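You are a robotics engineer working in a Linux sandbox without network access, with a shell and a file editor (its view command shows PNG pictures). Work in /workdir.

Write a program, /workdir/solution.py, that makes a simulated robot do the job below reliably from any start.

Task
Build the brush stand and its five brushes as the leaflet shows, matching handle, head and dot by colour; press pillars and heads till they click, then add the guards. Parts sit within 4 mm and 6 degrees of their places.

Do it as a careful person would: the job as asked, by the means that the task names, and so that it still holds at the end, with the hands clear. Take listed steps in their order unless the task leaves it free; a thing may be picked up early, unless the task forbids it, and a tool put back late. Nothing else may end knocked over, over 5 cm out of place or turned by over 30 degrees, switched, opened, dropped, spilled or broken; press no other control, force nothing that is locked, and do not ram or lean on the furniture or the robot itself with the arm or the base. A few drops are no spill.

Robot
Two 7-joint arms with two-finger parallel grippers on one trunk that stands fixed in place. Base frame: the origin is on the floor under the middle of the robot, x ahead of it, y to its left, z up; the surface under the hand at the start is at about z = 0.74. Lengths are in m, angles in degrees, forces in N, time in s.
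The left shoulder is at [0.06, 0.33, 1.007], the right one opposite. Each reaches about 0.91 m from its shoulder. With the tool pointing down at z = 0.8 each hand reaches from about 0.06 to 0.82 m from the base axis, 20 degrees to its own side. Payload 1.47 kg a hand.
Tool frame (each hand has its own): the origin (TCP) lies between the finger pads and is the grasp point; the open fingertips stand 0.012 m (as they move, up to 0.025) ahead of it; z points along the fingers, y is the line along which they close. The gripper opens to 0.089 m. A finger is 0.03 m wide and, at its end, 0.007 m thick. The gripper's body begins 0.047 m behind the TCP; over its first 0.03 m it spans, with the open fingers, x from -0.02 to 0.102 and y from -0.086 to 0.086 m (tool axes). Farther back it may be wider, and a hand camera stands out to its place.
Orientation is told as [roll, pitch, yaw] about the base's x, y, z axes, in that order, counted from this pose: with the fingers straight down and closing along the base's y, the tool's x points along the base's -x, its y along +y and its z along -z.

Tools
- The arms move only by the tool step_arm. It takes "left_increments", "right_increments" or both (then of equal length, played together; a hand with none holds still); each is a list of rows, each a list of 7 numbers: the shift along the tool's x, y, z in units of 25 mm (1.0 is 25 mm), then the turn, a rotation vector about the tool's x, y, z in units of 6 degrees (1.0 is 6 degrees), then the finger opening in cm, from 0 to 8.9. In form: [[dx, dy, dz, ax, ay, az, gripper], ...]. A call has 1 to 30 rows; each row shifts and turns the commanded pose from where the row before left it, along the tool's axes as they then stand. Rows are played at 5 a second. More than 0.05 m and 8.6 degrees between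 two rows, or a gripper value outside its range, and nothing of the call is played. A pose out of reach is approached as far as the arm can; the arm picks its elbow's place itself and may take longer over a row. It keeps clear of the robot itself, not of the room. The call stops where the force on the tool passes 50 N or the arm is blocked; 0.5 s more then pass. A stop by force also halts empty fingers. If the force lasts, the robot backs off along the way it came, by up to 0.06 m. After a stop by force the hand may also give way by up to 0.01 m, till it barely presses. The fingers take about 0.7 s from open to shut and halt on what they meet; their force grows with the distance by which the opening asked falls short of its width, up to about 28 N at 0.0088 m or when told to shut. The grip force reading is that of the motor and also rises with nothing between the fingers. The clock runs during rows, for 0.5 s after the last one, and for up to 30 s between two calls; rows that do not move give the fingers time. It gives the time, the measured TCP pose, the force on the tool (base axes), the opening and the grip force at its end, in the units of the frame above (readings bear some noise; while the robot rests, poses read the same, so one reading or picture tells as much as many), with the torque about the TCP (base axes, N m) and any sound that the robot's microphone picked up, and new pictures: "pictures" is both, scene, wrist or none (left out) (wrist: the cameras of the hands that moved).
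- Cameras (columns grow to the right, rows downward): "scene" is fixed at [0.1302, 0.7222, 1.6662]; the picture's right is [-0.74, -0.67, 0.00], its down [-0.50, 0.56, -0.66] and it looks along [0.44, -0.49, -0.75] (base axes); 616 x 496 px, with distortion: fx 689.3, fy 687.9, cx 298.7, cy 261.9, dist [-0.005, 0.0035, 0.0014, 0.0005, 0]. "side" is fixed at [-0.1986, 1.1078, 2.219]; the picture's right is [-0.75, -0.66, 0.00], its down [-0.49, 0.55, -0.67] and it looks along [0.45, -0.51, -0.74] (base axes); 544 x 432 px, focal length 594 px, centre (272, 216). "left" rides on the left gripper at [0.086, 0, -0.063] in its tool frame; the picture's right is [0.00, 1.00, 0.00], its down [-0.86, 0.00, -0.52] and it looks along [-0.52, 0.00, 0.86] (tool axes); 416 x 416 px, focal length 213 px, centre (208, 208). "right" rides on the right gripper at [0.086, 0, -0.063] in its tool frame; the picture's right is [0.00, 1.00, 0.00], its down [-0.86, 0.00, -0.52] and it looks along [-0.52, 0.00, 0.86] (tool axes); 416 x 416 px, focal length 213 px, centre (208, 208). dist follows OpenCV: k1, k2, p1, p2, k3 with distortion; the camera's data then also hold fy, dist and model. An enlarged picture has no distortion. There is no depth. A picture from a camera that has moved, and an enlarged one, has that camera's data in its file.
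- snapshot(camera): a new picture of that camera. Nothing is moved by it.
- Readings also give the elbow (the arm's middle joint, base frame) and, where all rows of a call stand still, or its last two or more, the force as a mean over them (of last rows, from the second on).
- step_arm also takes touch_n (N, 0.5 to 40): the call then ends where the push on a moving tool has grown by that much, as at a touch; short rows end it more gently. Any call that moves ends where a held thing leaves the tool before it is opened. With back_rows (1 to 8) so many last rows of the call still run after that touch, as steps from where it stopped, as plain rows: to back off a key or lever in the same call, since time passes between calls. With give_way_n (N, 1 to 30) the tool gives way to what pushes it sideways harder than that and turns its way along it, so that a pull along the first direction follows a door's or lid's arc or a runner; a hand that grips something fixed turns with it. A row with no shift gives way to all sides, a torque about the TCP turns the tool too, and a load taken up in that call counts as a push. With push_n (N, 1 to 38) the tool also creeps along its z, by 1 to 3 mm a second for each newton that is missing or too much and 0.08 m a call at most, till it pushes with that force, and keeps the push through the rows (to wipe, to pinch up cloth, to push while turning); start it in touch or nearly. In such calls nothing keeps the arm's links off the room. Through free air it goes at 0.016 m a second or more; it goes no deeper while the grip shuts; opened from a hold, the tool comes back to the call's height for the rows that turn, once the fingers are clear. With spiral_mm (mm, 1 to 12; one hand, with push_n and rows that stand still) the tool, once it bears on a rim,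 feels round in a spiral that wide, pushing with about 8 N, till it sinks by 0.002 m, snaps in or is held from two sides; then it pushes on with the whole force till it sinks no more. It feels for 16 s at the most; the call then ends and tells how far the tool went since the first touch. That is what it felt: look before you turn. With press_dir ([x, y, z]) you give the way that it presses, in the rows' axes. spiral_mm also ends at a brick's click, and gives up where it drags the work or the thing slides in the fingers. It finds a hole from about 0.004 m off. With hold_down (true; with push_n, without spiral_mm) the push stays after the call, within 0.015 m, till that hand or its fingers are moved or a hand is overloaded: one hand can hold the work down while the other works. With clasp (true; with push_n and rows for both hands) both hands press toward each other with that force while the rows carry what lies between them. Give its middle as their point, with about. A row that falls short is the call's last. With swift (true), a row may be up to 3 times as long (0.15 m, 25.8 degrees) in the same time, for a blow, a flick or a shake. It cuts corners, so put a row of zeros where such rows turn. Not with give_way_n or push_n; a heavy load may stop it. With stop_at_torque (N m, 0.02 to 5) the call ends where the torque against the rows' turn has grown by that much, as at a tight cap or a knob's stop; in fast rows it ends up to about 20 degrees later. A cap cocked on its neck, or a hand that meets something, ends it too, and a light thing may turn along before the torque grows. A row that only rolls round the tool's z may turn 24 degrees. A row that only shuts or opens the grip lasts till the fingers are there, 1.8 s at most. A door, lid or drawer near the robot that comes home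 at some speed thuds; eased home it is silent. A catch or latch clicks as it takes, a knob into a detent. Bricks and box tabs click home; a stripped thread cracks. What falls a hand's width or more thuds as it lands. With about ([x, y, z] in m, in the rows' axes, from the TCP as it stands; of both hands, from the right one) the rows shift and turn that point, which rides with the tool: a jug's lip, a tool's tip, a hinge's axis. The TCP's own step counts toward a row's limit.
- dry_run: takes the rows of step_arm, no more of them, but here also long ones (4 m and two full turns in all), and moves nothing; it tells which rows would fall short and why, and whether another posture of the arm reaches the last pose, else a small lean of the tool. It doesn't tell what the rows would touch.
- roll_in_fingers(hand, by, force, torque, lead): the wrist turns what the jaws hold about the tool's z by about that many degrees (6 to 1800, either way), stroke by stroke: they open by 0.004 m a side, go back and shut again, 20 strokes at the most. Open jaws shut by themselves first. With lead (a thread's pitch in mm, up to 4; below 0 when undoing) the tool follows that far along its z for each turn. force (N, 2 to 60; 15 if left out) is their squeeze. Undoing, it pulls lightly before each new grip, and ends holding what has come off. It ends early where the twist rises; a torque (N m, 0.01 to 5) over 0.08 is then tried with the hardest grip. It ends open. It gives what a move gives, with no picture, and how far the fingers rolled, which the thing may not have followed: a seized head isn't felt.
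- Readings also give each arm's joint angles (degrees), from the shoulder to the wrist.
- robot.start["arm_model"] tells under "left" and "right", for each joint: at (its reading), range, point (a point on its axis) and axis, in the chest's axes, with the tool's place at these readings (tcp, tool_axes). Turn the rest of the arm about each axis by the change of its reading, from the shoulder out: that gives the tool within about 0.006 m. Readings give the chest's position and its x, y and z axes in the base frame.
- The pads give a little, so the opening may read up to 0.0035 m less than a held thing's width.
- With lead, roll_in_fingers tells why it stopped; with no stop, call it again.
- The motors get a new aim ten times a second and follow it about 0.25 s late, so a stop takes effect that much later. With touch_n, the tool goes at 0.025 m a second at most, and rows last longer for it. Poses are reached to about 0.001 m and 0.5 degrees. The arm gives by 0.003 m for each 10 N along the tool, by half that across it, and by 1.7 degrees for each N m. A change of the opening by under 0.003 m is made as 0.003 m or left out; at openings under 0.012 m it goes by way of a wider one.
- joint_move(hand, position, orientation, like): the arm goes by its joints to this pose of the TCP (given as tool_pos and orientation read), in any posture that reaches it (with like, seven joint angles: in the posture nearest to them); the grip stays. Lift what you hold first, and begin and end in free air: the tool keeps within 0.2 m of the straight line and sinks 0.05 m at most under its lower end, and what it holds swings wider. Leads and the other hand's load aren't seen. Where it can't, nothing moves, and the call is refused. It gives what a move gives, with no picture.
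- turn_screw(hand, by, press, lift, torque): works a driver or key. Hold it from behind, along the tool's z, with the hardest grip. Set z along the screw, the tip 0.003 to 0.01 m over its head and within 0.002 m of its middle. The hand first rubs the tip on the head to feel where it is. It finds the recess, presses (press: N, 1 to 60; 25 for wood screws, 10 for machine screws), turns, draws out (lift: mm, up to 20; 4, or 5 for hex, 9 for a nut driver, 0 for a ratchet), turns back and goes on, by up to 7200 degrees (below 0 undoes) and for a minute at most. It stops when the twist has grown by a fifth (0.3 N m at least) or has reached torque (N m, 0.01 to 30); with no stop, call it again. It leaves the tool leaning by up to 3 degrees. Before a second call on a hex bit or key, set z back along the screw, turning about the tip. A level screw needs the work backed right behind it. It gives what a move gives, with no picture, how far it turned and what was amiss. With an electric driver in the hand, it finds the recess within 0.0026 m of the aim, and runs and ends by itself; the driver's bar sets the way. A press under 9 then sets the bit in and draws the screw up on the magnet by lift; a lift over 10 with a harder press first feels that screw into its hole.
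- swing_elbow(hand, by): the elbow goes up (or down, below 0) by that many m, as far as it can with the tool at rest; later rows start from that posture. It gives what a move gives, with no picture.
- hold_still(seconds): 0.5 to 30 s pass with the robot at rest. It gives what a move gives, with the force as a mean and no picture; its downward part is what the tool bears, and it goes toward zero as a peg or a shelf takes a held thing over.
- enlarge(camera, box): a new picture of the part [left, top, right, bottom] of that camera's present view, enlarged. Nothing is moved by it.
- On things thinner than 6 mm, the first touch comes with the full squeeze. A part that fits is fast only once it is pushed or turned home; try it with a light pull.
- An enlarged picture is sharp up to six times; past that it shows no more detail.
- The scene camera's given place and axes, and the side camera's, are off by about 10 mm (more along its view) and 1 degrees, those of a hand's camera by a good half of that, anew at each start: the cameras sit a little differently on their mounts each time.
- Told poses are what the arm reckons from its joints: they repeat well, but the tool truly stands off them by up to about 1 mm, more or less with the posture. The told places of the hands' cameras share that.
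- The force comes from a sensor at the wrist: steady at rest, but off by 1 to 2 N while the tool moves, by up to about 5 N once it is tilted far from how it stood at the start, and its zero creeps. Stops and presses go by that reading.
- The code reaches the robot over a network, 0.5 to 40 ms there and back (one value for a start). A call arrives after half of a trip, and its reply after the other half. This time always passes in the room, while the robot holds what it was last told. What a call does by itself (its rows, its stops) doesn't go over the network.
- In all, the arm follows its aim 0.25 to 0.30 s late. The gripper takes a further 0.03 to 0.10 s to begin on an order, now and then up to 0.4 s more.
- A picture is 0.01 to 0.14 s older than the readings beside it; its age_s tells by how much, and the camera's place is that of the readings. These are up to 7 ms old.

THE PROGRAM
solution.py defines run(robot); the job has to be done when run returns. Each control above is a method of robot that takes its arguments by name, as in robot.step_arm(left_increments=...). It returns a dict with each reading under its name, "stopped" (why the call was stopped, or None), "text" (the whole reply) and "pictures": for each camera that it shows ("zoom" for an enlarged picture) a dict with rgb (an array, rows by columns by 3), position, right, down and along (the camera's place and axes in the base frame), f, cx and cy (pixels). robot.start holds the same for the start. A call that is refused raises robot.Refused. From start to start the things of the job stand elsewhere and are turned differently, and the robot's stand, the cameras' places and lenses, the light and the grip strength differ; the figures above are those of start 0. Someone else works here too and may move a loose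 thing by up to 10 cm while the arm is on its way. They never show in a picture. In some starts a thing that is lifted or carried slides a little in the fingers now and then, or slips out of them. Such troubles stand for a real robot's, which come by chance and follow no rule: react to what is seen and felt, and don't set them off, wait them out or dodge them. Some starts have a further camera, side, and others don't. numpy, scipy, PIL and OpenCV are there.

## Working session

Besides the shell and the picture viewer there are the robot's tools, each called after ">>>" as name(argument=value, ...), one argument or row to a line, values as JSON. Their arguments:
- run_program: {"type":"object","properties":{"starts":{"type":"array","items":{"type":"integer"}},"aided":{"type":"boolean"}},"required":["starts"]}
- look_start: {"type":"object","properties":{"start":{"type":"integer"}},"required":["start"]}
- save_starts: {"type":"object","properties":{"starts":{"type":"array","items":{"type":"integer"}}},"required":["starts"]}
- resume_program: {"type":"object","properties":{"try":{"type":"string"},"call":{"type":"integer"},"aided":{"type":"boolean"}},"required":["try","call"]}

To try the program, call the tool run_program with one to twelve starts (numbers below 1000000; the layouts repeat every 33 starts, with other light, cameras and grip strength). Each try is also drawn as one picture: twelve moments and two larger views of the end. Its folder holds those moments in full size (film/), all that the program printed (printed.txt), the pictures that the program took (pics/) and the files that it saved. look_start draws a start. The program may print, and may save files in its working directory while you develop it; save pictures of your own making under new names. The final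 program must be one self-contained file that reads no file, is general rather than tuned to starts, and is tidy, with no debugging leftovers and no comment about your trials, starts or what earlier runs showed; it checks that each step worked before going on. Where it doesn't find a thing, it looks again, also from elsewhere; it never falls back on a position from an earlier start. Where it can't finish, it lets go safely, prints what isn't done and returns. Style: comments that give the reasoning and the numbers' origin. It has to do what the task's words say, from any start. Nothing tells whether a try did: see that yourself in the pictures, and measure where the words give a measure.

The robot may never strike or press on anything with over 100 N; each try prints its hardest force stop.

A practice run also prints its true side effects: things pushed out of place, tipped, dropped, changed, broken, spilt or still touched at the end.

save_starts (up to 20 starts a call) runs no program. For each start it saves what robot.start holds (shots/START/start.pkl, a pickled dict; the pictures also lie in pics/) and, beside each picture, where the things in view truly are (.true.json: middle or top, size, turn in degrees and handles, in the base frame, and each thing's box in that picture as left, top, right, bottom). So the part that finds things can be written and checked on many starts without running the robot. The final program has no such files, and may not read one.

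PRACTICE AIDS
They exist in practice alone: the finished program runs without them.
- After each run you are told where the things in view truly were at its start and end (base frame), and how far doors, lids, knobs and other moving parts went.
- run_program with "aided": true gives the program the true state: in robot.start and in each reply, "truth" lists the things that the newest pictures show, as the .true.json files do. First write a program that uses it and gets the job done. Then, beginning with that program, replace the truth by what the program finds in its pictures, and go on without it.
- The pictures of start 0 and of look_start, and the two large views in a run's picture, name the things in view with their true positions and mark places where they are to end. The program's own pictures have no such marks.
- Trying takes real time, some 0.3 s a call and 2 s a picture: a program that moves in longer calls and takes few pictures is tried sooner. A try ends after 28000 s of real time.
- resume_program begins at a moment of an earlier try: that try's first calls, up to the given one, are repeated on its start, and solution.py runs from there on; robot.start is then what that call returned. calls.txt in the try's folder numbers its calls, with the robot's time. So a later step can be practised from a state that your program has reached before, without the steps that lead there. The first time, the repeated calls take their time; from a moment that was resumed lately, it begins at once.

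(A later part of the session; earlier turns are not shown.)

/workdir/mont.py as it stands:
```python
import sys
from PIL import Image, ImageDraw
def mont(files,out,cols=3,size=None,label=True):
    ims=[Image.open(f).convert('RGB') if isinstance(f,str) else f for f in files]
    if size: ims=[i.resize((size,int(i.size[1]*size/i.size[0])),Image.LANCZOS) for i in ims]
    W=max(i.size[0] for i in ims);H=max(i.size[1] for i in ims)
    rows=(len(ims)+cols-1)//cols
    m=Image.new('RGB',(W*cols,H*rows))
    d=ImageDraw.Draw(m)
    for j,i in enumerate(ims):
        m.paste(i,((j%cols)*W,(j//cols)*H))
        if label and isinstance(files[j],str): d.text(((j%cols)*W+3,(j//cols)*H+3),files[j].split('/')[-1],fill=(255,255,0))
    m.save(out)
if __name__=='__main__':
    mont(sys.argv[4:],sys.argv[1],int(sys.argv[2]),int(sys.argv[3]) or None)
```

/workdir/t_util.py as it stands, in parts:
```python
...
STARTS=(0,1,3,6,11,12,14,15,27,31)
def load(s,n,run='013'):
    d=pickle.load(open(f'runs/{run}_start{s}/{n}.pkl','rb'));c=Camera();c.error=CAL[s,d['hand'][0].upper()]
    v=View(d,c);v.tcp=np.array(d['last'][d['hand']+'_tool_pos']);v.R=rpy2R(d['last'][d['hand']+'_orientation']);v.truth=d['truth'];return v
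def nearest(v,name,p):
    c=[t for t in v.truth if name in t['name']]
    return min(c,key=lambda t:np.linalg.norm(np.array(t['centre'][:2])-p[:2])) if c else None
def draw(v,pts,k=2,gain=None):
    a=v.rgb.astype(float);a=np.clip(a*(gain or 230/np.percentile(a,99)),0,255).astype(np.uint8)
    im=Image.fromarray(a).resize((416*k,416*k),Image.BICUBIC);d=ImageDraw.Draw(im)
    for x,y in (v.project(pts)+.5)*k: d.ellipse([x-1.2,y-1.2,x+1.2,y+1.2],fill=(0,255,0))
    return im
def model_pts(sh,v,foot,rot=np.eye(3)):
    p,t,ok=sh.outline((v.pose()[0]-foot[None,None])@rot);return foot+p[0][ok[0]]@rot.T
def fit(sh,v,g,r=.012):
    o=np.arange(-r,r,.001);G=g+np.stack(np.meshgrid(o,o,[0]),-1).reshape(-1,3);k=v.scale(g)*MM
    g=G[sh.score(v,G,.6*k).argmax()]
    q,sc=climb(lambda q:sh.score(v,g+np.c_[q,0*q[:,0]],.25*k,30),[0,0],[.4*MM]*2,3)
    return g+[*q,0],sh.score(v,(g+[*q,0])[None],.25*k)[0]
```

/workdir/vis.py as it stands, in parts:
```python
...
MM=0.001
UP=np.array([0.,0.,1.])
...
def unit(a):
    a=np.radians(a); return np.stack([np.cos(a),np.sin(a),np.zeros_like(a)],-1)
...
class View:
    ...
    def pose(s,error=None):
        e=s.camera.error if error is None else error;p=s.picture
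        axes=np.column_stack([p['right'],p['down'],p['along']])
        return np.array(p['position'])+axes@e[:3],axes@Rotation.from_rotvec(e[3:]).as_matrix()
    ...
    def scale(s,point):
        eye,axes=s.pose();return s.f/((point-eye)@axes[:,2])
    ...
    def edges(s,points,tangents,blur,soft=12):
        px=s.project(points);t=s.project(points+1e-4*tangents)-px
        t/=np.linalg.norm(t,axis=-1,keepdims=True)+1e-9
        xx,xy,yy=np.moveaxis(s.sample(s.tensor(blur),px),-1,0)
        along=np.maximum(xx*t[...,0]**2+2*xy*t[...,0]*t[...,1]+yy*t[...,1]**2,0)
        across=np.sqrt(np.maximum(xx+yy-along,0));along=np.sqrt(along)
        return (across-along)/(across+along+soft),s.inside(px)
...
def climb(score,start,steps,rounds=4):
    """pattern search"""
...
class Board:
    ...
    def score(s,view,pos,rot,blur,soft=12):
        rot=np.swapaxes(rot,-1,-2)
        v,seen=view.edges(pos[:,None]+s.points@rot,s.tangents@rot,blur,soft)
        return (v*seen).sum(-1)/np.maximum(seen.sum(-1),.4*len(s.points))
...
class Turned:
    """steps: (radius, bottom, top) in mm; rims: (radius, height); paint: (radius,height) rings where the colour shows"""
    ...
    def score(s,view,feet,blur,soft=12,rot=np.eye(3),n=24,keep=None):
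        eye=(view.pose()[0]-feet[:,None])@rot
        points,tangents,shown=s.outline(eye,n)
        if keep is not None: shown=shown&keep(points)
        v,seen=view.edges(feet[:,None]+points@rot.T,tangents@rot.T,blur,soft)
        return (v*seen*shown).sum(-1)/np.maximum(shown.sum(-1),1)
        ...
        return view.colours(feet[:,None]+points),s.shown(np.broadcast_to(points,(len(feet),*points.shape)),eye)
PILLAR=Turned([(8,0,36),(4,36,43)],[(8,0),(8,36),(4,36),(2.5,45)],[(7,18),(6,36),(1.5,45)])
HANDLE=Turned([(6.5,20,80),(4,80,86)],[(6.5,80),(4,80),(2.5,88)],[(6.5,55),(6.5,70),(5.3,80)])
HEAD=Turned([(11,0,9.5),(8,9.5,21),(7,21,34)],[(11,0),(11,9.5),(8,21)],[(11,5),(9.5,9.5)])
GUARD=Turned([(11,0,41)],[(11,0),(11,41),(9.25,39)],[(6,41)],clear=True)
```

View /workdir/tmp/a.png

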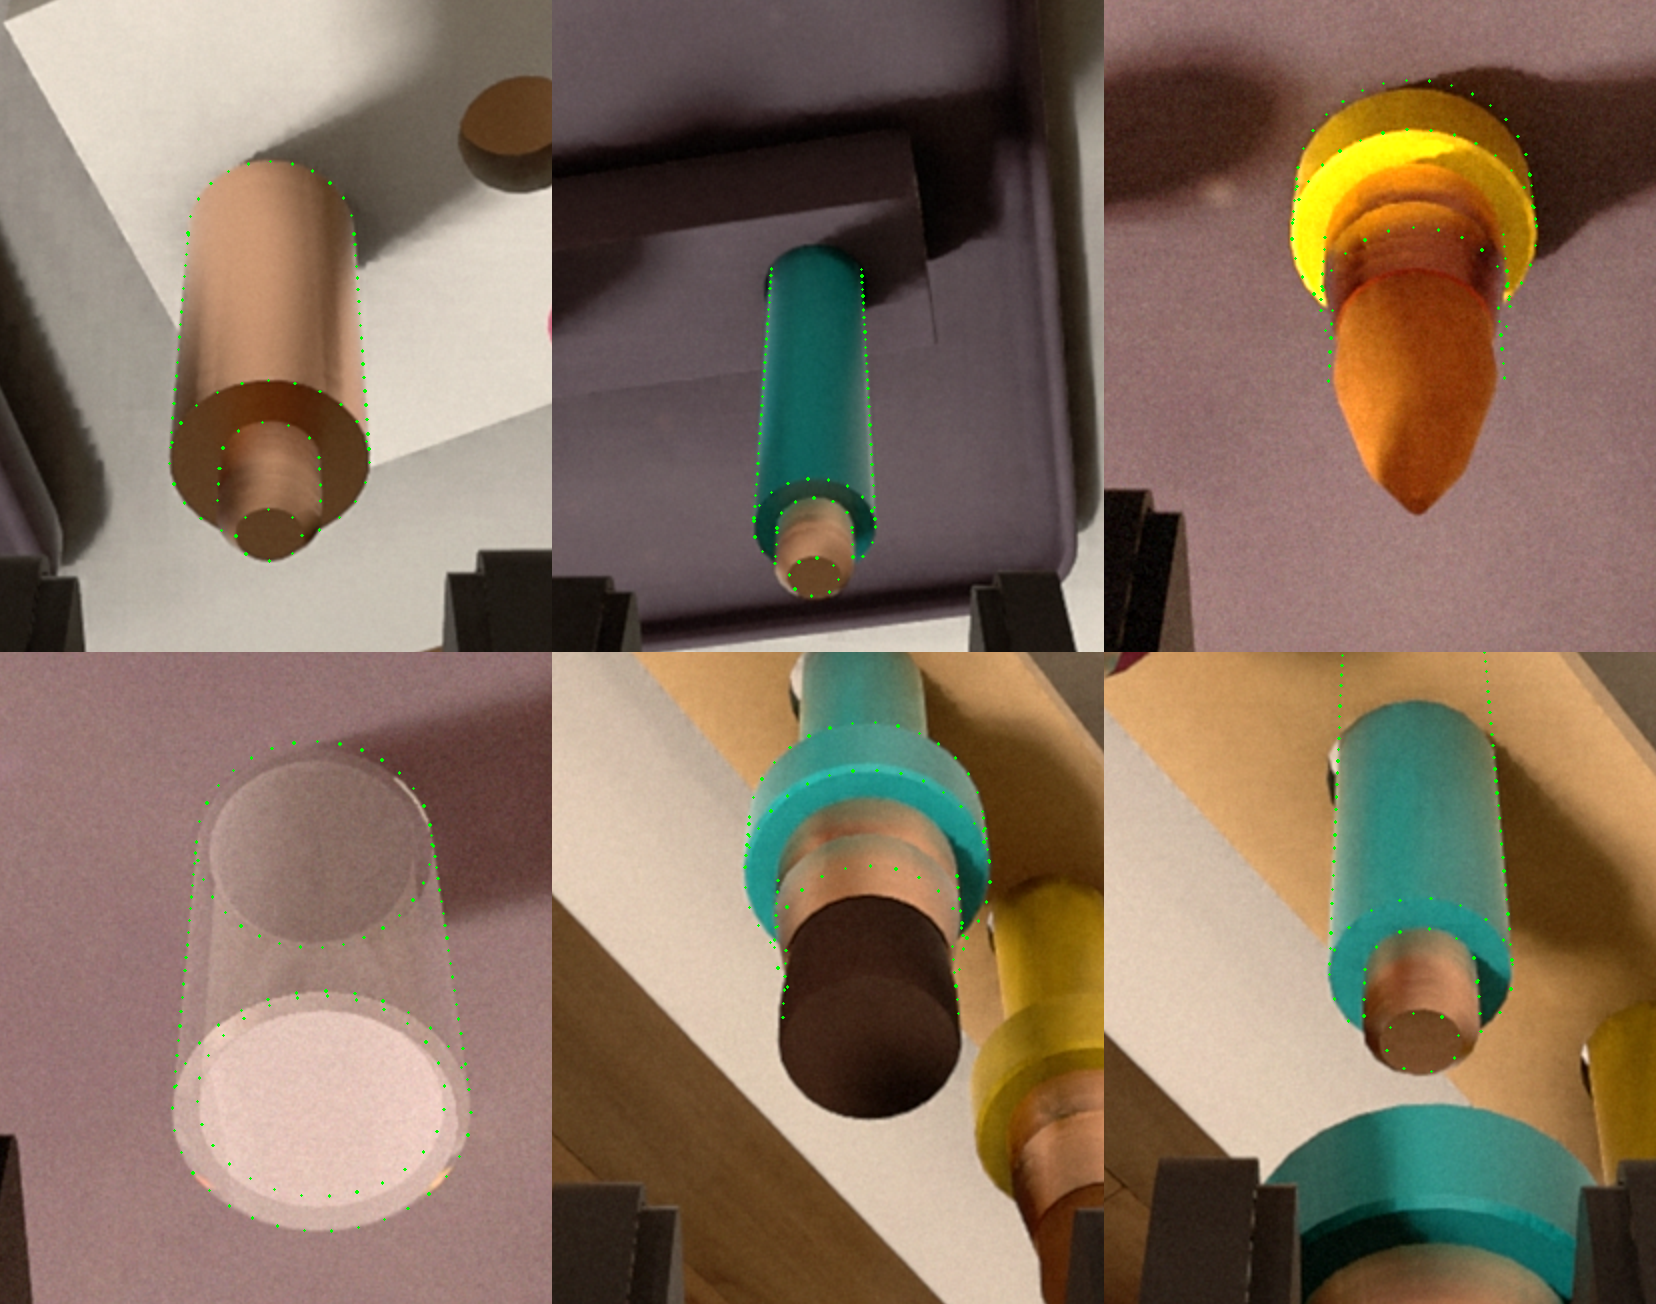

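```bash
cd /workdir; cat > t_prof.py <<'E'
from t_util import *
from scipy.ndimage import maximum_filter
def prof(sh,names,z0,zmax,label,front):
    rs=np.arange(2,12.5,.1);zs=np.arange(-3,zmax,.1);acc=0;n=0
    for s in STARTS:
        for nm in names:
            v=load(s,nm);g=np.array([*(v.tcp+v.R[:,2]*.03)[:2],z0]);p,sc=fit(sh,v,g,.008)
            if sc<.25: continue
            e=v.pose()[0]-p;b=np.degrees(np.arctan2(e[1],e[0]))
            a=b+(np.linspace(-80,80,17) if front else np.arange(0,360,15))
            pts=p+rs[:,None,None,None]*MM*unit(a)+zs[None,:,None,None]*MM*UP
            acc=acc+v.edges(pts,unit(a+90),1.5,20)[0].mean(-1);n+=1
    acc/=n;mx=(acc==maximum_filter(acc,(15,25)))&(acc>.13)
    print(label,n,[(round(rs[i],1).item(),round(zs[j],1).item(),round(acc[i,j],2).item()) for i,j in sorted(zip(*np.nonzero(mx)),key=lambda q:q[1])])
prof(PILLAR,['p0_done','p1_done'],.756,48,'pillar front',1)
prof(PILLAR,['p0_done','p1_done'],.756,48,'pillar all',0)
prof(HANDLE,['h0_hover','h2_hover'],.744,92,'handle front',1)
prof(HANDLE,['h0_hover','h2_hover'],.744,92,'handle all',0)
for i in range(5): prof(HEAD,[f'e{i}_hover'],.744,48,f'head{i}',1)
prof(GUARD,['g0_hover','g2_hover'],.744,45,'guard all',0)
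prof(GUARD,['g0_hover','g2_hover'],.744,45,'guard front',1)
E
python t_prof.py
```

```text
pillar front 20 [(8.0, -0.1, 0.32), (7.9, 35.8, 0.68), (4.0, 35.9, 0.44), (4.1, 40.0, 0.25), (2.5, 44.9, 0.48)]
pillar all 20 [(8.0, -0.1, 0.18), (2.2, 27.1, 0.14), (8.0, 36.0, 0.6), (4.1, 36.2, 0.26), (6.3, 39.5, 0.24), (4.1, 42.7, 0.28), (2.5, 44.8, 0.56)]
handle front 20 [(3.0, 5.0, 0.13), (4.3, 7.6, 0.13), (6.7, 25.1, 0.43), (6.6, 28.1, 0.43), (6.3, 79.8, 0.55), (4.0, 80.2, 0.44), (3.9, 83.6, 0.38), (2.7, 88.1, 0.5)]
handle all 20 [(6.8, 25.4, 0.24), (6.7, 28.4, 0.24), (6.7, 62.3, 0.13), (4.0, 80.1, 0.27), (6.5, 80.1, 0.38), (2.6, 81.7, 0.16), (9.2, 84.2, 0.14), (4.2, 86.5, 0.28), (2.6, 87.9, 0.43)]
head0 10 [(11.1, 1.9, 0.45), (3.9, 9.4, 0.17), (11.0, 9.4, 0.59), (7.9, 9.9, 0.37), (7.9, 16.5, 0.33), (7.9, 19.8, 0.18), (6.8, 24.8, 0.47), (8.0, 31.1, 0.19), (8.1, 33.0, 0.19)]
head1 10 [(11.0, 1.6, 0.42), (11.0, 9.5, 0.57), (7.9, 10.0, 0.46), (10.6, 15.0, 0.24), (7.9, 16.5, 0.3), (7.8, 19.6, 0.2), (6.7, 24.3, 0.42), (7.2, 31.4, 0.16)]
head2 10 [(11.0, 1.5, 0.5), (3.7, 7.5, 0.16), (11.0, 9.3, 0.6), (5.7, 9.8, 0.18), (8.0, 10.1, 0.36), (4.8, 14.1, 0.14), (8.0, 14.5, 0.34), (5.8, 16.0, 0.14), (8.1, 16.8, 0.34), (6.3, 24.1, 0.27)]
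head3 10 [(11.0, 1.6, 0.38), (11.0, 9.5, 0.56), (7.9, 10.0, 0.43), (10.5, 15.3, 0.22), (6.6, 16.7, 0.16), (7.9, 19.2, 0.17), (4.9, 24.0, 0.48), (5.2, 28.7, 0.13)]
head4 10 [(11.0, 1.5, 0.5), (11.1, 9.6, 0.59), (8.0, 10.1, 0.3), (6.1, 10.5, 0.19), (8.1, 14.5, 0.3), (5.8, 15.8, 0.15), (8.0, 16.7, 0.33), (7.9, 20.0, 0.18), (6.8, 25.0, 0.39), (8.0, 31.5, 0.22), (3.8, 40.3, 0.15)]
guard all 19 [(9.6, 1.0, 0.18), (11.0, 1.3, 0.13), (9.0, 40.5, 0.3), (10.9, 40.9, 0.41)]
guard front 19 [(9.8, 1.5, 0.2), (11.1, 1.7, 0.2), (11.2, 4.5, 0.22), (9.1, 40.7, 0.3), (11.0, 41.1, 0.4)]
```

```bash
cd /workdir; python - <<'E'
s=open('vis.py').read()
a=s.index("PILLAR=Turned")
s=s[:a]+'''PILLAR=Turned([(8,0,36),(4,36,43)],[(8,0),(8,36),(4,36),(2.5,45)],[(7,18),(6,36),(1.5,45)])
HANDLE=Turned([(6.5,52,80),(4,80,86)],[(6.5,80),(4,80),(2.65,88)],[(6.5,55),(6.5,70),(5.3,80)])
HEAD=Turned([(11,1.5,9.5),(8,9.5,19),(6.5,19,34)],[(11,1.6),(11,9.5),(8,10)],[(11,5),(9.5,9.5)])
GUARD=Turned([(11,1.5,41)],[(11,1.5),(9.6,1.2),(11,41),(9.1,40.6)],[(6,41)],clear=True)
'''
open('vis.py','w').write(s)
E
cat > t_acc.py <<'E'
from t_util import *
np.set_printoptions(precision=2,suppress=True,linewidth=170)
K={'p':(PILLAR,'pillar',2,.756),'h':(HANDLE,'handle',5,.748),'e':(HEAD,'head',5,.828),'g':(GUARD,'guard',5,.8375)}
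for k,(sh,name,n,seat) in K.items():
    E=[];Y=[];S=[];D=[];SD=[]
    for s in STARTS:
        e=[];y=[]
        for i in range(n):
            v=load(s,f'{k}{i}_hover');g=np.array([*(v.tcp+v.R[:,2]*.025)[:2],.744]);p,sc=fit(sh,v,g);S.append(sc)
            t=nearest(v,name,p)
            if t and np.linalg.norm(p[:2]-t['centre'][:2])<.02: e.append(v.R.T@[*(p[:2]-t['centre'][:2]),0]*1000)
            v=load(s,f'{k}{i}_grip');p2,sc=fit(sh,v,p,.004);y.append([*(v.R.T@(p2-p)*1000)[:2],(v.R.T@(p2-v.tcp))[1]*1000,sc])
            v=load(s,f'{k}{i}_done');g=np.array([*(v.tcp+v.R[:,2]*.025)[:2],seat]);p,sc=fit(sh,v,g,.008);SD.append(sc)
            t=nearest(v,name,p)
            if t and np.linalg.norm(p[:2]-t['centre'][:2])<.02: D.append(v.R.T@[*(p[:2]-t['centre'][:2]),0]*1000)
        print(k,s,'hover-truth',np.mean(e,0)[:2],np.std(e,0)[:2],'grip-hover xy, y in tool, score',np.mean(y,0),np.std(y,0))
        E+=e
    print(k,'ALL',np.mean(E,0)[:2],np.std(E,0)[:2],np.abs(E).max(0)[:2],'score',np.percentile(S,[0,5,50]),'done',np.mean(D,0)[:2],np.std(D,0)[:2],np.abs(D).max(0)[:2],np.percentile(SD,[0,5,50]))
E
python t_acc.py
```

```text
p 0 hover-truth [0.48 0.64] [0.21 0.29] grip-hover xy, y in tool, score [ 0.02 -0.15  0.38  0.4 ] [0.07 0.75 0.13 0.  ]
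p 1 hover-truth [-0.49  1.93] [0.11 0.33] grip-hover xy, y in tool, score [-0.46 -1.04  0.32  0.46] [0.22 0.12 0.2  0.02]
p 3 hover-truth [ 0.05 -1.02] [0.04 0.01] grip-hover xy, y in tool, score [-0.02  0.36 -0.56  0.45] [0.02 0.06 0.15 0.01]
p 6 hover-truth [-0.11  0.44] [0.27 0.09] grip-hover xy, y in tool, score [-0.07 -0.24 -0.16  0.43] [0.01 0.46 0.06 0.  ]
p 11 hover-truth [-2.08  1.94] [0.66 0.66] grip-hover xy, y in tool, score [ 0.31 -1.4   0.86  0.42] [0.22 0.6  0.14 0.03]
p 12 hover-truth [-0.03  0.63] [0.04 0.12] grip-hover xy, y in tool, score [0.14 0.06 0.69 0.36] [0.17 0.14 0.07 0.02]
p 14 hover-truth [ 0.28 -0.4 ] [0.09 0.15] grip-hover xy, y in tool, score [ 0.28 -0.04 -0.46  0.44] [0.1  0.16 0.17 0.02]
p 15 hover-truth [-0.01 -0.37] [0.02 0.04] grip-hover xy, y in tool, score [-0.59  0.93  0.25  0.43] [0.14 0.59 0.03 0.01]
p 27 hover-truth [0.41 1.21] [0.05 0.22] grip-hover xy, y in tool, score [ 0.22 -0.07  1.1   0.41] [0.1  0.46 0.24 0.01]
p 31 hover-truth [0.75 0.79] [0.26 0.07] grip-hover xy, y in tool, score [ 0.32 -2.05 -1.42  0.46] [0.28 0.03 0.21 0.01]
p ALL [-0.07  0.58] [0.79 0.96] [2.75 2.6 ] score [0.37 0.38 0.4 ] done [0.04 0.46] [0.9  0.92] [2.3  2.04] [0.51 0.52 0.6 ]
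h 0 hover-truth [0.71 0.62] [0.3  0.29] grip-hover xy, y in tool, score [-0.03 -0.29  0.31  0.36] [0.07 0.63 0.17 0.06]
h 1 hover-truth [-0.77  1.88] [0.18 0.33] grip-hover xy, y in tool, score [-0.01 -1.53  0.26  0.34] [0.14 0.31 0.15 0.04]
h 3 hover-truth [ 0.07 -1.09] [0.19 0.25] grip-hover xy, y in tool, score [-0.04  0.8  -0.19  0.3 ] [0.1  0.88 0.77 0.05]
h 6 hover-truth [-0.3   0.36] [0.18 0.25] grip-hover xy, y in tool, score [-0.27 -0.27 -0.06  0.36] [0.18 0.77 0.51 0.04]
h 11 hover-truth [-1.72  1.37] [0.3  0.46] grip-hover xy, y in tool, score [-0.39 -0.54  0.77  0.33] [0.21 0.47 0.34 0.02]
h 12 hover-truth [0.21 0.75] [0.35 0.48] grip-hover xy, y in tool, score [-0.25 -0.45  0.14  0.27] [0.56 1.17 0.76 0.03]
h 14 hover-truth [0.74 0.16] [0.49 0.06] grip-hover xy, y in tool, score [0.41 0.21 0.25 0.32] [0.3  0.57 0.62 0.02]
h 15 hover-truth [-0.17 -0.04] [0.47 0.32] grip-hover xy, y in tool, score [-0.15  0.21  0.34  0.31] [0.24 0.32 0.2  0.02]
h 27 hover-truth [0.07 0.95] [0.17 0.24] grip-hover xy, y in tool, score [-0.13  0.53  1.24  0.39] [0.23 0.38 0.24 0.05]
h 31 hover-truth [0.85 0.64] [0.46 0.39] grip-hover xy, y in tool, score [ 0.16 -2.16 -1.39  0.38] [0.16 0.29 0.5  0.02]
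h ALL [-0.03  0.56] [0.81 0.83] [1.98 2.39] score [0.45 0.5  0.55] done [0.12 0.66] [0.86 0.97] [2.18 2.63] [0.43 0.46 0.52]
e 0 hover-truth [ 1.7  -0.54] [0.35 0.35] grip-hover xy, y in tool, score [-0.44  0.43  0.04  0.29] [0.23 0.79 0.65 0.02]
e 1 hover-truth [ 0.39 -0.61] [0.18 0.15] grip-hover xy, y in tool, score [ 0.46 -0.27 -1.1   0.3 ] [0.12 0.45 0.22 0.02]
e 3 hover-truth [ 0.7 -0.1] [0.26 0.37] grip-hover xy, y in tool, score [-0.   -0.12 -0.29  0.29] [0.43 0.47 0.13 0.02]
e 6 hover-truth [ 0.61 -0.75] [0.51 0.48] grip-hover xy, y in tool, score [ 0.49  0.22 -0.19  0.31] [0.29 0.31 0.12 0.02]
e 11 hover-truth [0.54 1.58] [0.5  0.46] grip-hover xy, y in tool, score [ 0.78 -0.45  1.02  0.29] [0.58 0.58 0.61 0.03]
e 12 hover-truth [1.   0.02] [0.46 0.25] grip-hover xy, y in tool, score [ 0.83  0.26 -0.18  0.28] [0.24 0.63 0.06 0.01]
e 14 hover-truth [0.56 1.23] [0.32 0.24] grip-hover xy, y in tool, score [-0.17  0.31  1.01  0.31] [0.27 0.52 0.36 0.02]
e 15 hover-truth [1.21 0.05] [0.08 0.34] grip-hover xy, y in tool, score [0.5  0.55 0.9  0.27] [0.3  0.54 0.08 0.01]
e 27 hover-truth [-0.11 -1.6 ] [0.05 0.04] grip-hover xy, y in tool, score [ 0.37  0.82 -0.52  0.3 ] [0.21 0.51 0.1  0.02]
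e 31 hover-truth [ 0.61 -1.22] [0.43 0.09] grip-hover xy, y in tool, score [ 0.04 -0.02 -1.    0.3 ] [0.22 0.45 0.34 0.02]
e ALL [ 0.72 -0.19] [0.58 0.99] [2.05 2.04] score [0.41 0.44 0.5 ] done [ 0.81 -0.17] [0.74 0.71] [2.67 1.29] [0.38 0.41 0.49]
g 0 hover-truth [ 1.42 -0.94] [0.2  0.42] grip-hover xy, y in tool, score [ 0.07  0.42 -0.33  0.36] [0.28 0.45 0.1  0.02]
g 1 hover-truth [ 0.61 -0.86] [0.19 0.44] grip-hover xy, y in tool, score [ 0.17 -0.11 -0.86  0.43] [0.14 0.57 0.22 0.02]
g 3 hover-truth [ 0.98 -0.01] [0.33 0.44] grip-hover xy, y in tool, score [ 0.11 -0.02  0.02  0.36] [0.17 0.5  0.2  0.01]
g 6 hover-truth [ 0.91 -0.63] [0.37 0.23] grip-hover xy, y in tool, score [ 0.26 -0.07 -0.7   0.41] [0.24 0.63 0.14 0.04]
g 11 hover-truth [1.16 0.82] [0.34 0.45] grip-hover xy, y in tool, score [0.55 0.24 1.02 0.36] [0.47 0.24 0.28 0.01]
g 12 hover-truth [ 1.42 -0.32] [0.45 0.44] grip-hover xy, y in tool, score [ 0.23  0.04 -0.28  0.36] [0.13 0.38 0.09 0.01]
g 14 hover-truth [1.08 1.  ] [0.47 0.2 ] grip-hover xy, y in tool, score [ 0.19 -0.05  1.02  0.37] [0.26 0.56 0.22 0.01]
g 15 hover-truth [1.12 0.17] [0.23 0.37] grip-hover xy, y in tool, score [0.14 0.28 0.55 0.42] [0.21 0.32 0.28 0.03]
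g 27 hover-truth [ 0.41 -1.49] [0.29 0.28] grip-hover xy, y in tool, score [-0.24  1.53 -0.16  0.42] [0.3  0.32 0.2  0.03]
g 31 hover-truth [ 0.87 -1.08] [0.52 0.19] grip-hover xy, y in tool, score [ 0.05  0.08 -0.98  0.43] [0.35 0.49 0.18 0.03]
g ALL [ 1.   -0.33] [0.47 0.86] [1.99 1.86] score [0.24 0.31 0.36] done [ 1.28 -0.14] [0.54 0.92] [2.37 1.72] [0.21 0.27 0.3 ]
```

```bash
cd /workdir; cat > t_hand.py <<'E'
from t_util import *
import sys
np.set_printoptions(precision=1,suppress=True,linewidth=200)
K={'p':(PILLAR,PILLAR,'pillar',2),'h':(HANDLE,Turned([(6.5,24,80),(4,80,86)],[(4.2,0),(6.5,80),(4,80),(2.65,88)],[(1,1)]),'handle',5),'e':(HEAD,HEAD,'head',5),'g':(GUARD,GUARD,'guard',5)}
ims=[]
for k,(sh,sh2,name,n) in K.items():
    A=[]
    for s in STARTS:
        for i in range(n):
            v=load(s,f'{k}{i}_grip');g=np.array([*(v.tcp+v.R[:,2]*.025)[:2],.744]);p,sc=fit(sh,v,g,.005)
            hold=v.R.T@(p-v.tcp);rot=v.R.T
            w=load(s,f'{k}{i}_over');p0=w.tcp+w.R@hold;Rp=w.R@rot;kk=w.scale(p0)*MM
            ax=np.array([np.cross(w.R[:,1],UP),w.R[:,1],UP])
            G=np.stack(np.meshgrid(np.arange(-4,4.1,.5),np.arange(-2,2.1,.5),np.arange(-10,3,.5)),-1).reshape(-1,3)*MM
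            S=sh2.score(w,p0+G@ax,.35*kk,rot=Rp);g0=G[S.argmax()]
            q,sc=climb(lambda q:sh2.score(w,p0+q@ax,.25*kk,30,rot=Rp),g0,[.3*MM]*3,3)
            m=G[:,0]==0;g1=G[m][S[m].argmax()]
            q1,sc1=climb(lambda q:sh2.score(w,p0+q@ax[1:],.25*kk,30,rot=Rp),g1[1:],[.3*MM]*2,3)
            A.append([*q*1000,*q1*1000,sc*100,sc1*100])
            if abs(q1[1])>.001 or abs(q[0])>.0015: print(k,i,s,np.array(A[-1]))
            if (k,i,s) in (('h',3,15),('h',2,6),('p',0,11),('e',0,6),('g',1,3),('h',1,3)): ims.append(draw(w,model_pts(sh2,w,p0+q@ax,Rp)).crop((140,0,692,832)))
    A=np.array(A);print(k,'median',np.median(A,0),'mad',1.48*np.median(np.abs(A-np.median(A,0)),0),'min score',A[:,-1].min())
mont(ims,'tmp/a.png',3)
E
python t_hand.py
```

```text
p 0 11 [-0.6  0.9 -1.4  0.9 -1.9 41.5 40.5]
p 1 12 [ 1.6 -0.4 -1.6 -0.3 -0.1 35.  31.6]
p 1 27 [-1.1  0.1 -0.4 -0.1 -1.4 37.2 35.7]
p median [ 0.2  0.  -0.6 -0.  -0.2 36.9 35.9] mad [1.  0.4 0.4 0.4 0.4 2.  3.2] min score 31.595585467099603
h 0 0 [ 1.8  0.3 -1.3  0.3  0.1 30.3 29.4]
h 1 0 [ 2.  -0.9 -3.  -0.9 -1.4 27.7 26.5]
h 3 0 [ 1.6  0.  -1.3  0.2  0.1 29.4 28.2]
h 4 0 [ 2.7 -0.8 -2.5 -0.5 -0.4 30.2 29.4]
h 0 1 [-2.1  0.1  0.5  0.3 -1.1 25.6 25.9]
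h 1 1 [ 4.1  0.3 -2.8  0.5  0.1 26.7 24.8]
h 1 3 [ 3.1 -0.1 -2.1 -0.4  0.2 25.6 25.1]
h 0 6 [ 2.9 -0.6 -1.9 -0.4  1.1 34.5 35.3]
h 1 6 [ 2.1  0.5 -2.6  0.7 -0.5 30.5 31.8]
h 2 6 [ 2.1 -2.1 -4.5 -1.9 -2.1 31.4 31.4]
h 0 11 [ 2.1  0.1 -1.5  0.1  0.1 23.4 22.8]
h 1 11 [ 3.6 -0.5 -2.5 -0.5  0.2 27.2 27. ]
h 0 12 [ 3.   0.9 -3.3  1.1 -0.7 25.6 24.6]
h 1 12 [ 3.3 -0.7 -3.3 -0.5 -0.9 25.1 24.3]
h 2 12 [ 3.3 -0.5 -2.9 -0.2 -0.1 27.  25.4]
h 3 12 [ 4.   0.  -3.9  0.3 -0.6 27.1 24.5]
h 4 12 [ 3.1 -1.1 -2.4 -0.9  0.2 27.2 25.2]
h 0 14 [ 2.3 -0.2 -1.2 -0.1  0.6 25.  23.7]
h 1 14 [ 3.8 -1.  -2.6 -1.1  0.4 24.3 21.4]
h 2 14 [ 1.9 -0.1 -1.9 -0.2 -0.2 27.1 26.2]
h 3 14 [ 5.1  0.7 -4.5  0.3 -0.4 23.5 21.6]
h 4 14 [ 4.5  0.4 -3.4  0.2  0.5 26.9 23.9]
h 0 15 [ 2.8  0.  -2.  -0.1 -0.1 27.3 25.7]
h 1 15 [ 2.2 -0.2 -1.9 -0.3 -0.2 25.1 23.5]
h 2 15 [ 2.1  0.1 -1.7 -0.1 -0.1 27.2 25.4]
h 3 15 [ 2.4 -0.8 -4.1 -0.9 -2.4 27.9 22.9]
h 4 15 [ 2.1 -0.1 -1.7 -0.1 -0.2 28.7 27.8]
h 1 27 [ 3.3 -0.3 -2.9 -0.1 -0.4 24.  23.6]
h 2 27 [-2.2  0.   1.7  0.   0.1 26.3 25.2]
h 2 31 [-0.4  0.8 -1.9  0.8 -2.4 28.2 28.2]
h 3 31 [ 3.1  0.4 -2.6  0.6 -0.1 23.6 24. ]
h 4 31 [ 1.7  0.3 -0.6 -0.1  0.9 26.8 25.7]
h median [ 2.   0.  -1.6 -0.1 -0.1 27.  25.5] mad [2.  0.4 1.9 0.5 0.5 2.7 2.6] min score 21.398496491016388
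e 0 0 [ 3.9  1.3 -6.7  0.9 -0.4 20.3 17.8]
e 1 0 [ 4.5  1.  -7.2  0.2 -0.4 20.4 17.6]
e 2 0 [ 2.6  0.4 -3.7 -0.3  0.3 24.2 23.5]
e 3 0 [ 4.1  1.1 -5.6  0.5  0.6 24.4 23.2]
e 4 0 [ 2.8 -1.  -4.3 -1.5  0.  21.9 21.9]
e 1 1 [ 2.7  1.5 -2.2  1.1  1.  21.8 20.6]
e 2 1 [ 3.7  0.1 -4.4 -0.2  0.1 26.9 24.2]
e 3 1 [ 1.9  0.9 -4.4  0.9 -2.1 28.3 26. ]
e 4 1 [ 2.   0.  -0.4 -0.1  1.9 25.8 24.6]
e 2 3 [ 2.1 -0.1 -4.8 -0.1 -0.4 23.3 21.7]
e 4 3 [ 2.   0.9 -9.3  0.7 -5.4 21.3 20.5]
e 0 6 [ 1.5  0.5 -4.5  0.6 -2.5 26.6 26.3]
e 1 6 [ 4.7  0.  -5.2 -0.6  0.4 25.4 22.9]
e 2 6 [ 2.1 -0.2 -2.9  0.1 -0.5 23.7 23.2]
e 0 11 [ 2.1  0.9 -2.7  1.2  0.1 20.3 19.1]
e 2 11 [ 2.6  0.3 -2.5  0.7  0.9 21.2 19.7]
e 3 11 [ 4.   0.4 -3.2  0.7  2.1 26.4 22.4]
e 4 11 [-1.9  1.6  2.6  1.4  0.  21.9 20.7]
e 0 12 [ 3.8 -0.3 -3.7 -0.1  0.6 20.6 19.1]
e 1 12 [ 4.2 -0.2 -4.7 -0.6  0.1 25.3 20.8]
e 2 12 [ 3.2 -0.1 -7.   0.  -3.1 25.1 22.6]
e 3 12 [ 3.5  0.  -3.6  0.3  0.6 24.4 22.7]
e 4 12 [ 2.6  0.1 -4.7  0.1 -0.9 22.5 20.8]
e 2 14 [ 3.4 -0.1 -3.4  0.3  0.8 22.  20.3]
e 4 14 [ 3.6  0.6 -3.6  0.9  0.8 21.1 17.9]
e 1 15 [ 4.  -0.2 -4.2 -0.7  1.  22.4 20.2]
e 2 15 [ 4.8 -0.4 -5.   0.2  0.9 23.3 20. ]
e 3 15 [ 2.5  0.  -3.   0.4  0.6 21.5 22.2]
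e 4 15 [ 1.7 -0.1 -3.4  0.1 -0.5 20.7 20.6]
e 0 27 [ 3.3  1.1 -4.2  0.7 -0.2 21.  19.7]
e 1 27 [ 3.6 -0.2 -3.3  0.1  1.1 22.3 20. ]
e 2 27 [ 3.6  1.1 -4.2  1.2  0.4 20.8 18. ]
e 3 27 [-0.6  1.  -5.2  1.1 -6.  21.  20.9]
e 4 27 [ 3.7  0.9 -4.   0.6  0.5 19.9 18.1]
e 0 31 [ 2.8  0.5 -3.5  0.6 -0.1 19.  18.3]
e 1 31 [ 4.1 -0.9 -5.9 -1.3 -0.4 19.3 17.3]
e 2 31 [ 1.1  0.5 -4.6  0.4 -3.  20.7 19.3]
e 3 31 [ 4.1  1.  -9.4  0.9 -1.3 19.1 18.5]
e 4 31 [ 4.5  0.4 -3.1  0.8  0.  23.6 16.4]
e median [ 2.6  0.2 -3.6  0.3  0.1 21.8 20.6] mad [1.8 0.6 1.7 0.6 0.8 2.5 2.9] min score 16.40157631470841
g 0 0 [ 1.9  0.5 -2.4  0.4 -0.6 25.3 23.1]
g 1 0 [ 1.9  0.5 -2.9  0.4 -0.9 22.5 21.4]
g 2 0 [ 3.   0.4 -2.9 -0.1  0.1 23.5 19.6]
g 3 0 [ 2.4  0.4 -2.8  0.4 -0.7 26.1 21.2]
g 0 3 [ 2.4 -0.3 -2.7 -0.8  1.  23.  18.2]
g 0 11 [ 2.6  1.  -0.8  0.4  1.4 21.6 16.2]
g 1 11 [ 2.5 -0.3 -2.3  0.1  0.1 23.9 17.1]
g 2 11 [ 2.4  0.6 -2.2  0.8  0.  22.7 16.3]
g 3 11 [ 1.8  0.6 -1.2  0.7  0.6 25.8 19.3]
g 4 11 [ 1.9  0.4 -1.4  0.6  0.5 25.3 17.3]
g 4 14 [ 1.6  0.1 -0.9  0.1  0.6 19.4 14.9]
g 4 15 [ 1.9 -0.4 -2.   0.1  0.5 25.7 20.6]
g median [ 0.7  0.3 -0.7  0.3  0.  23.2 22. ] mad [0.6 0.3 0.6 0.3 0.6 1.8 2. ] min score 14.944618950705554
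```

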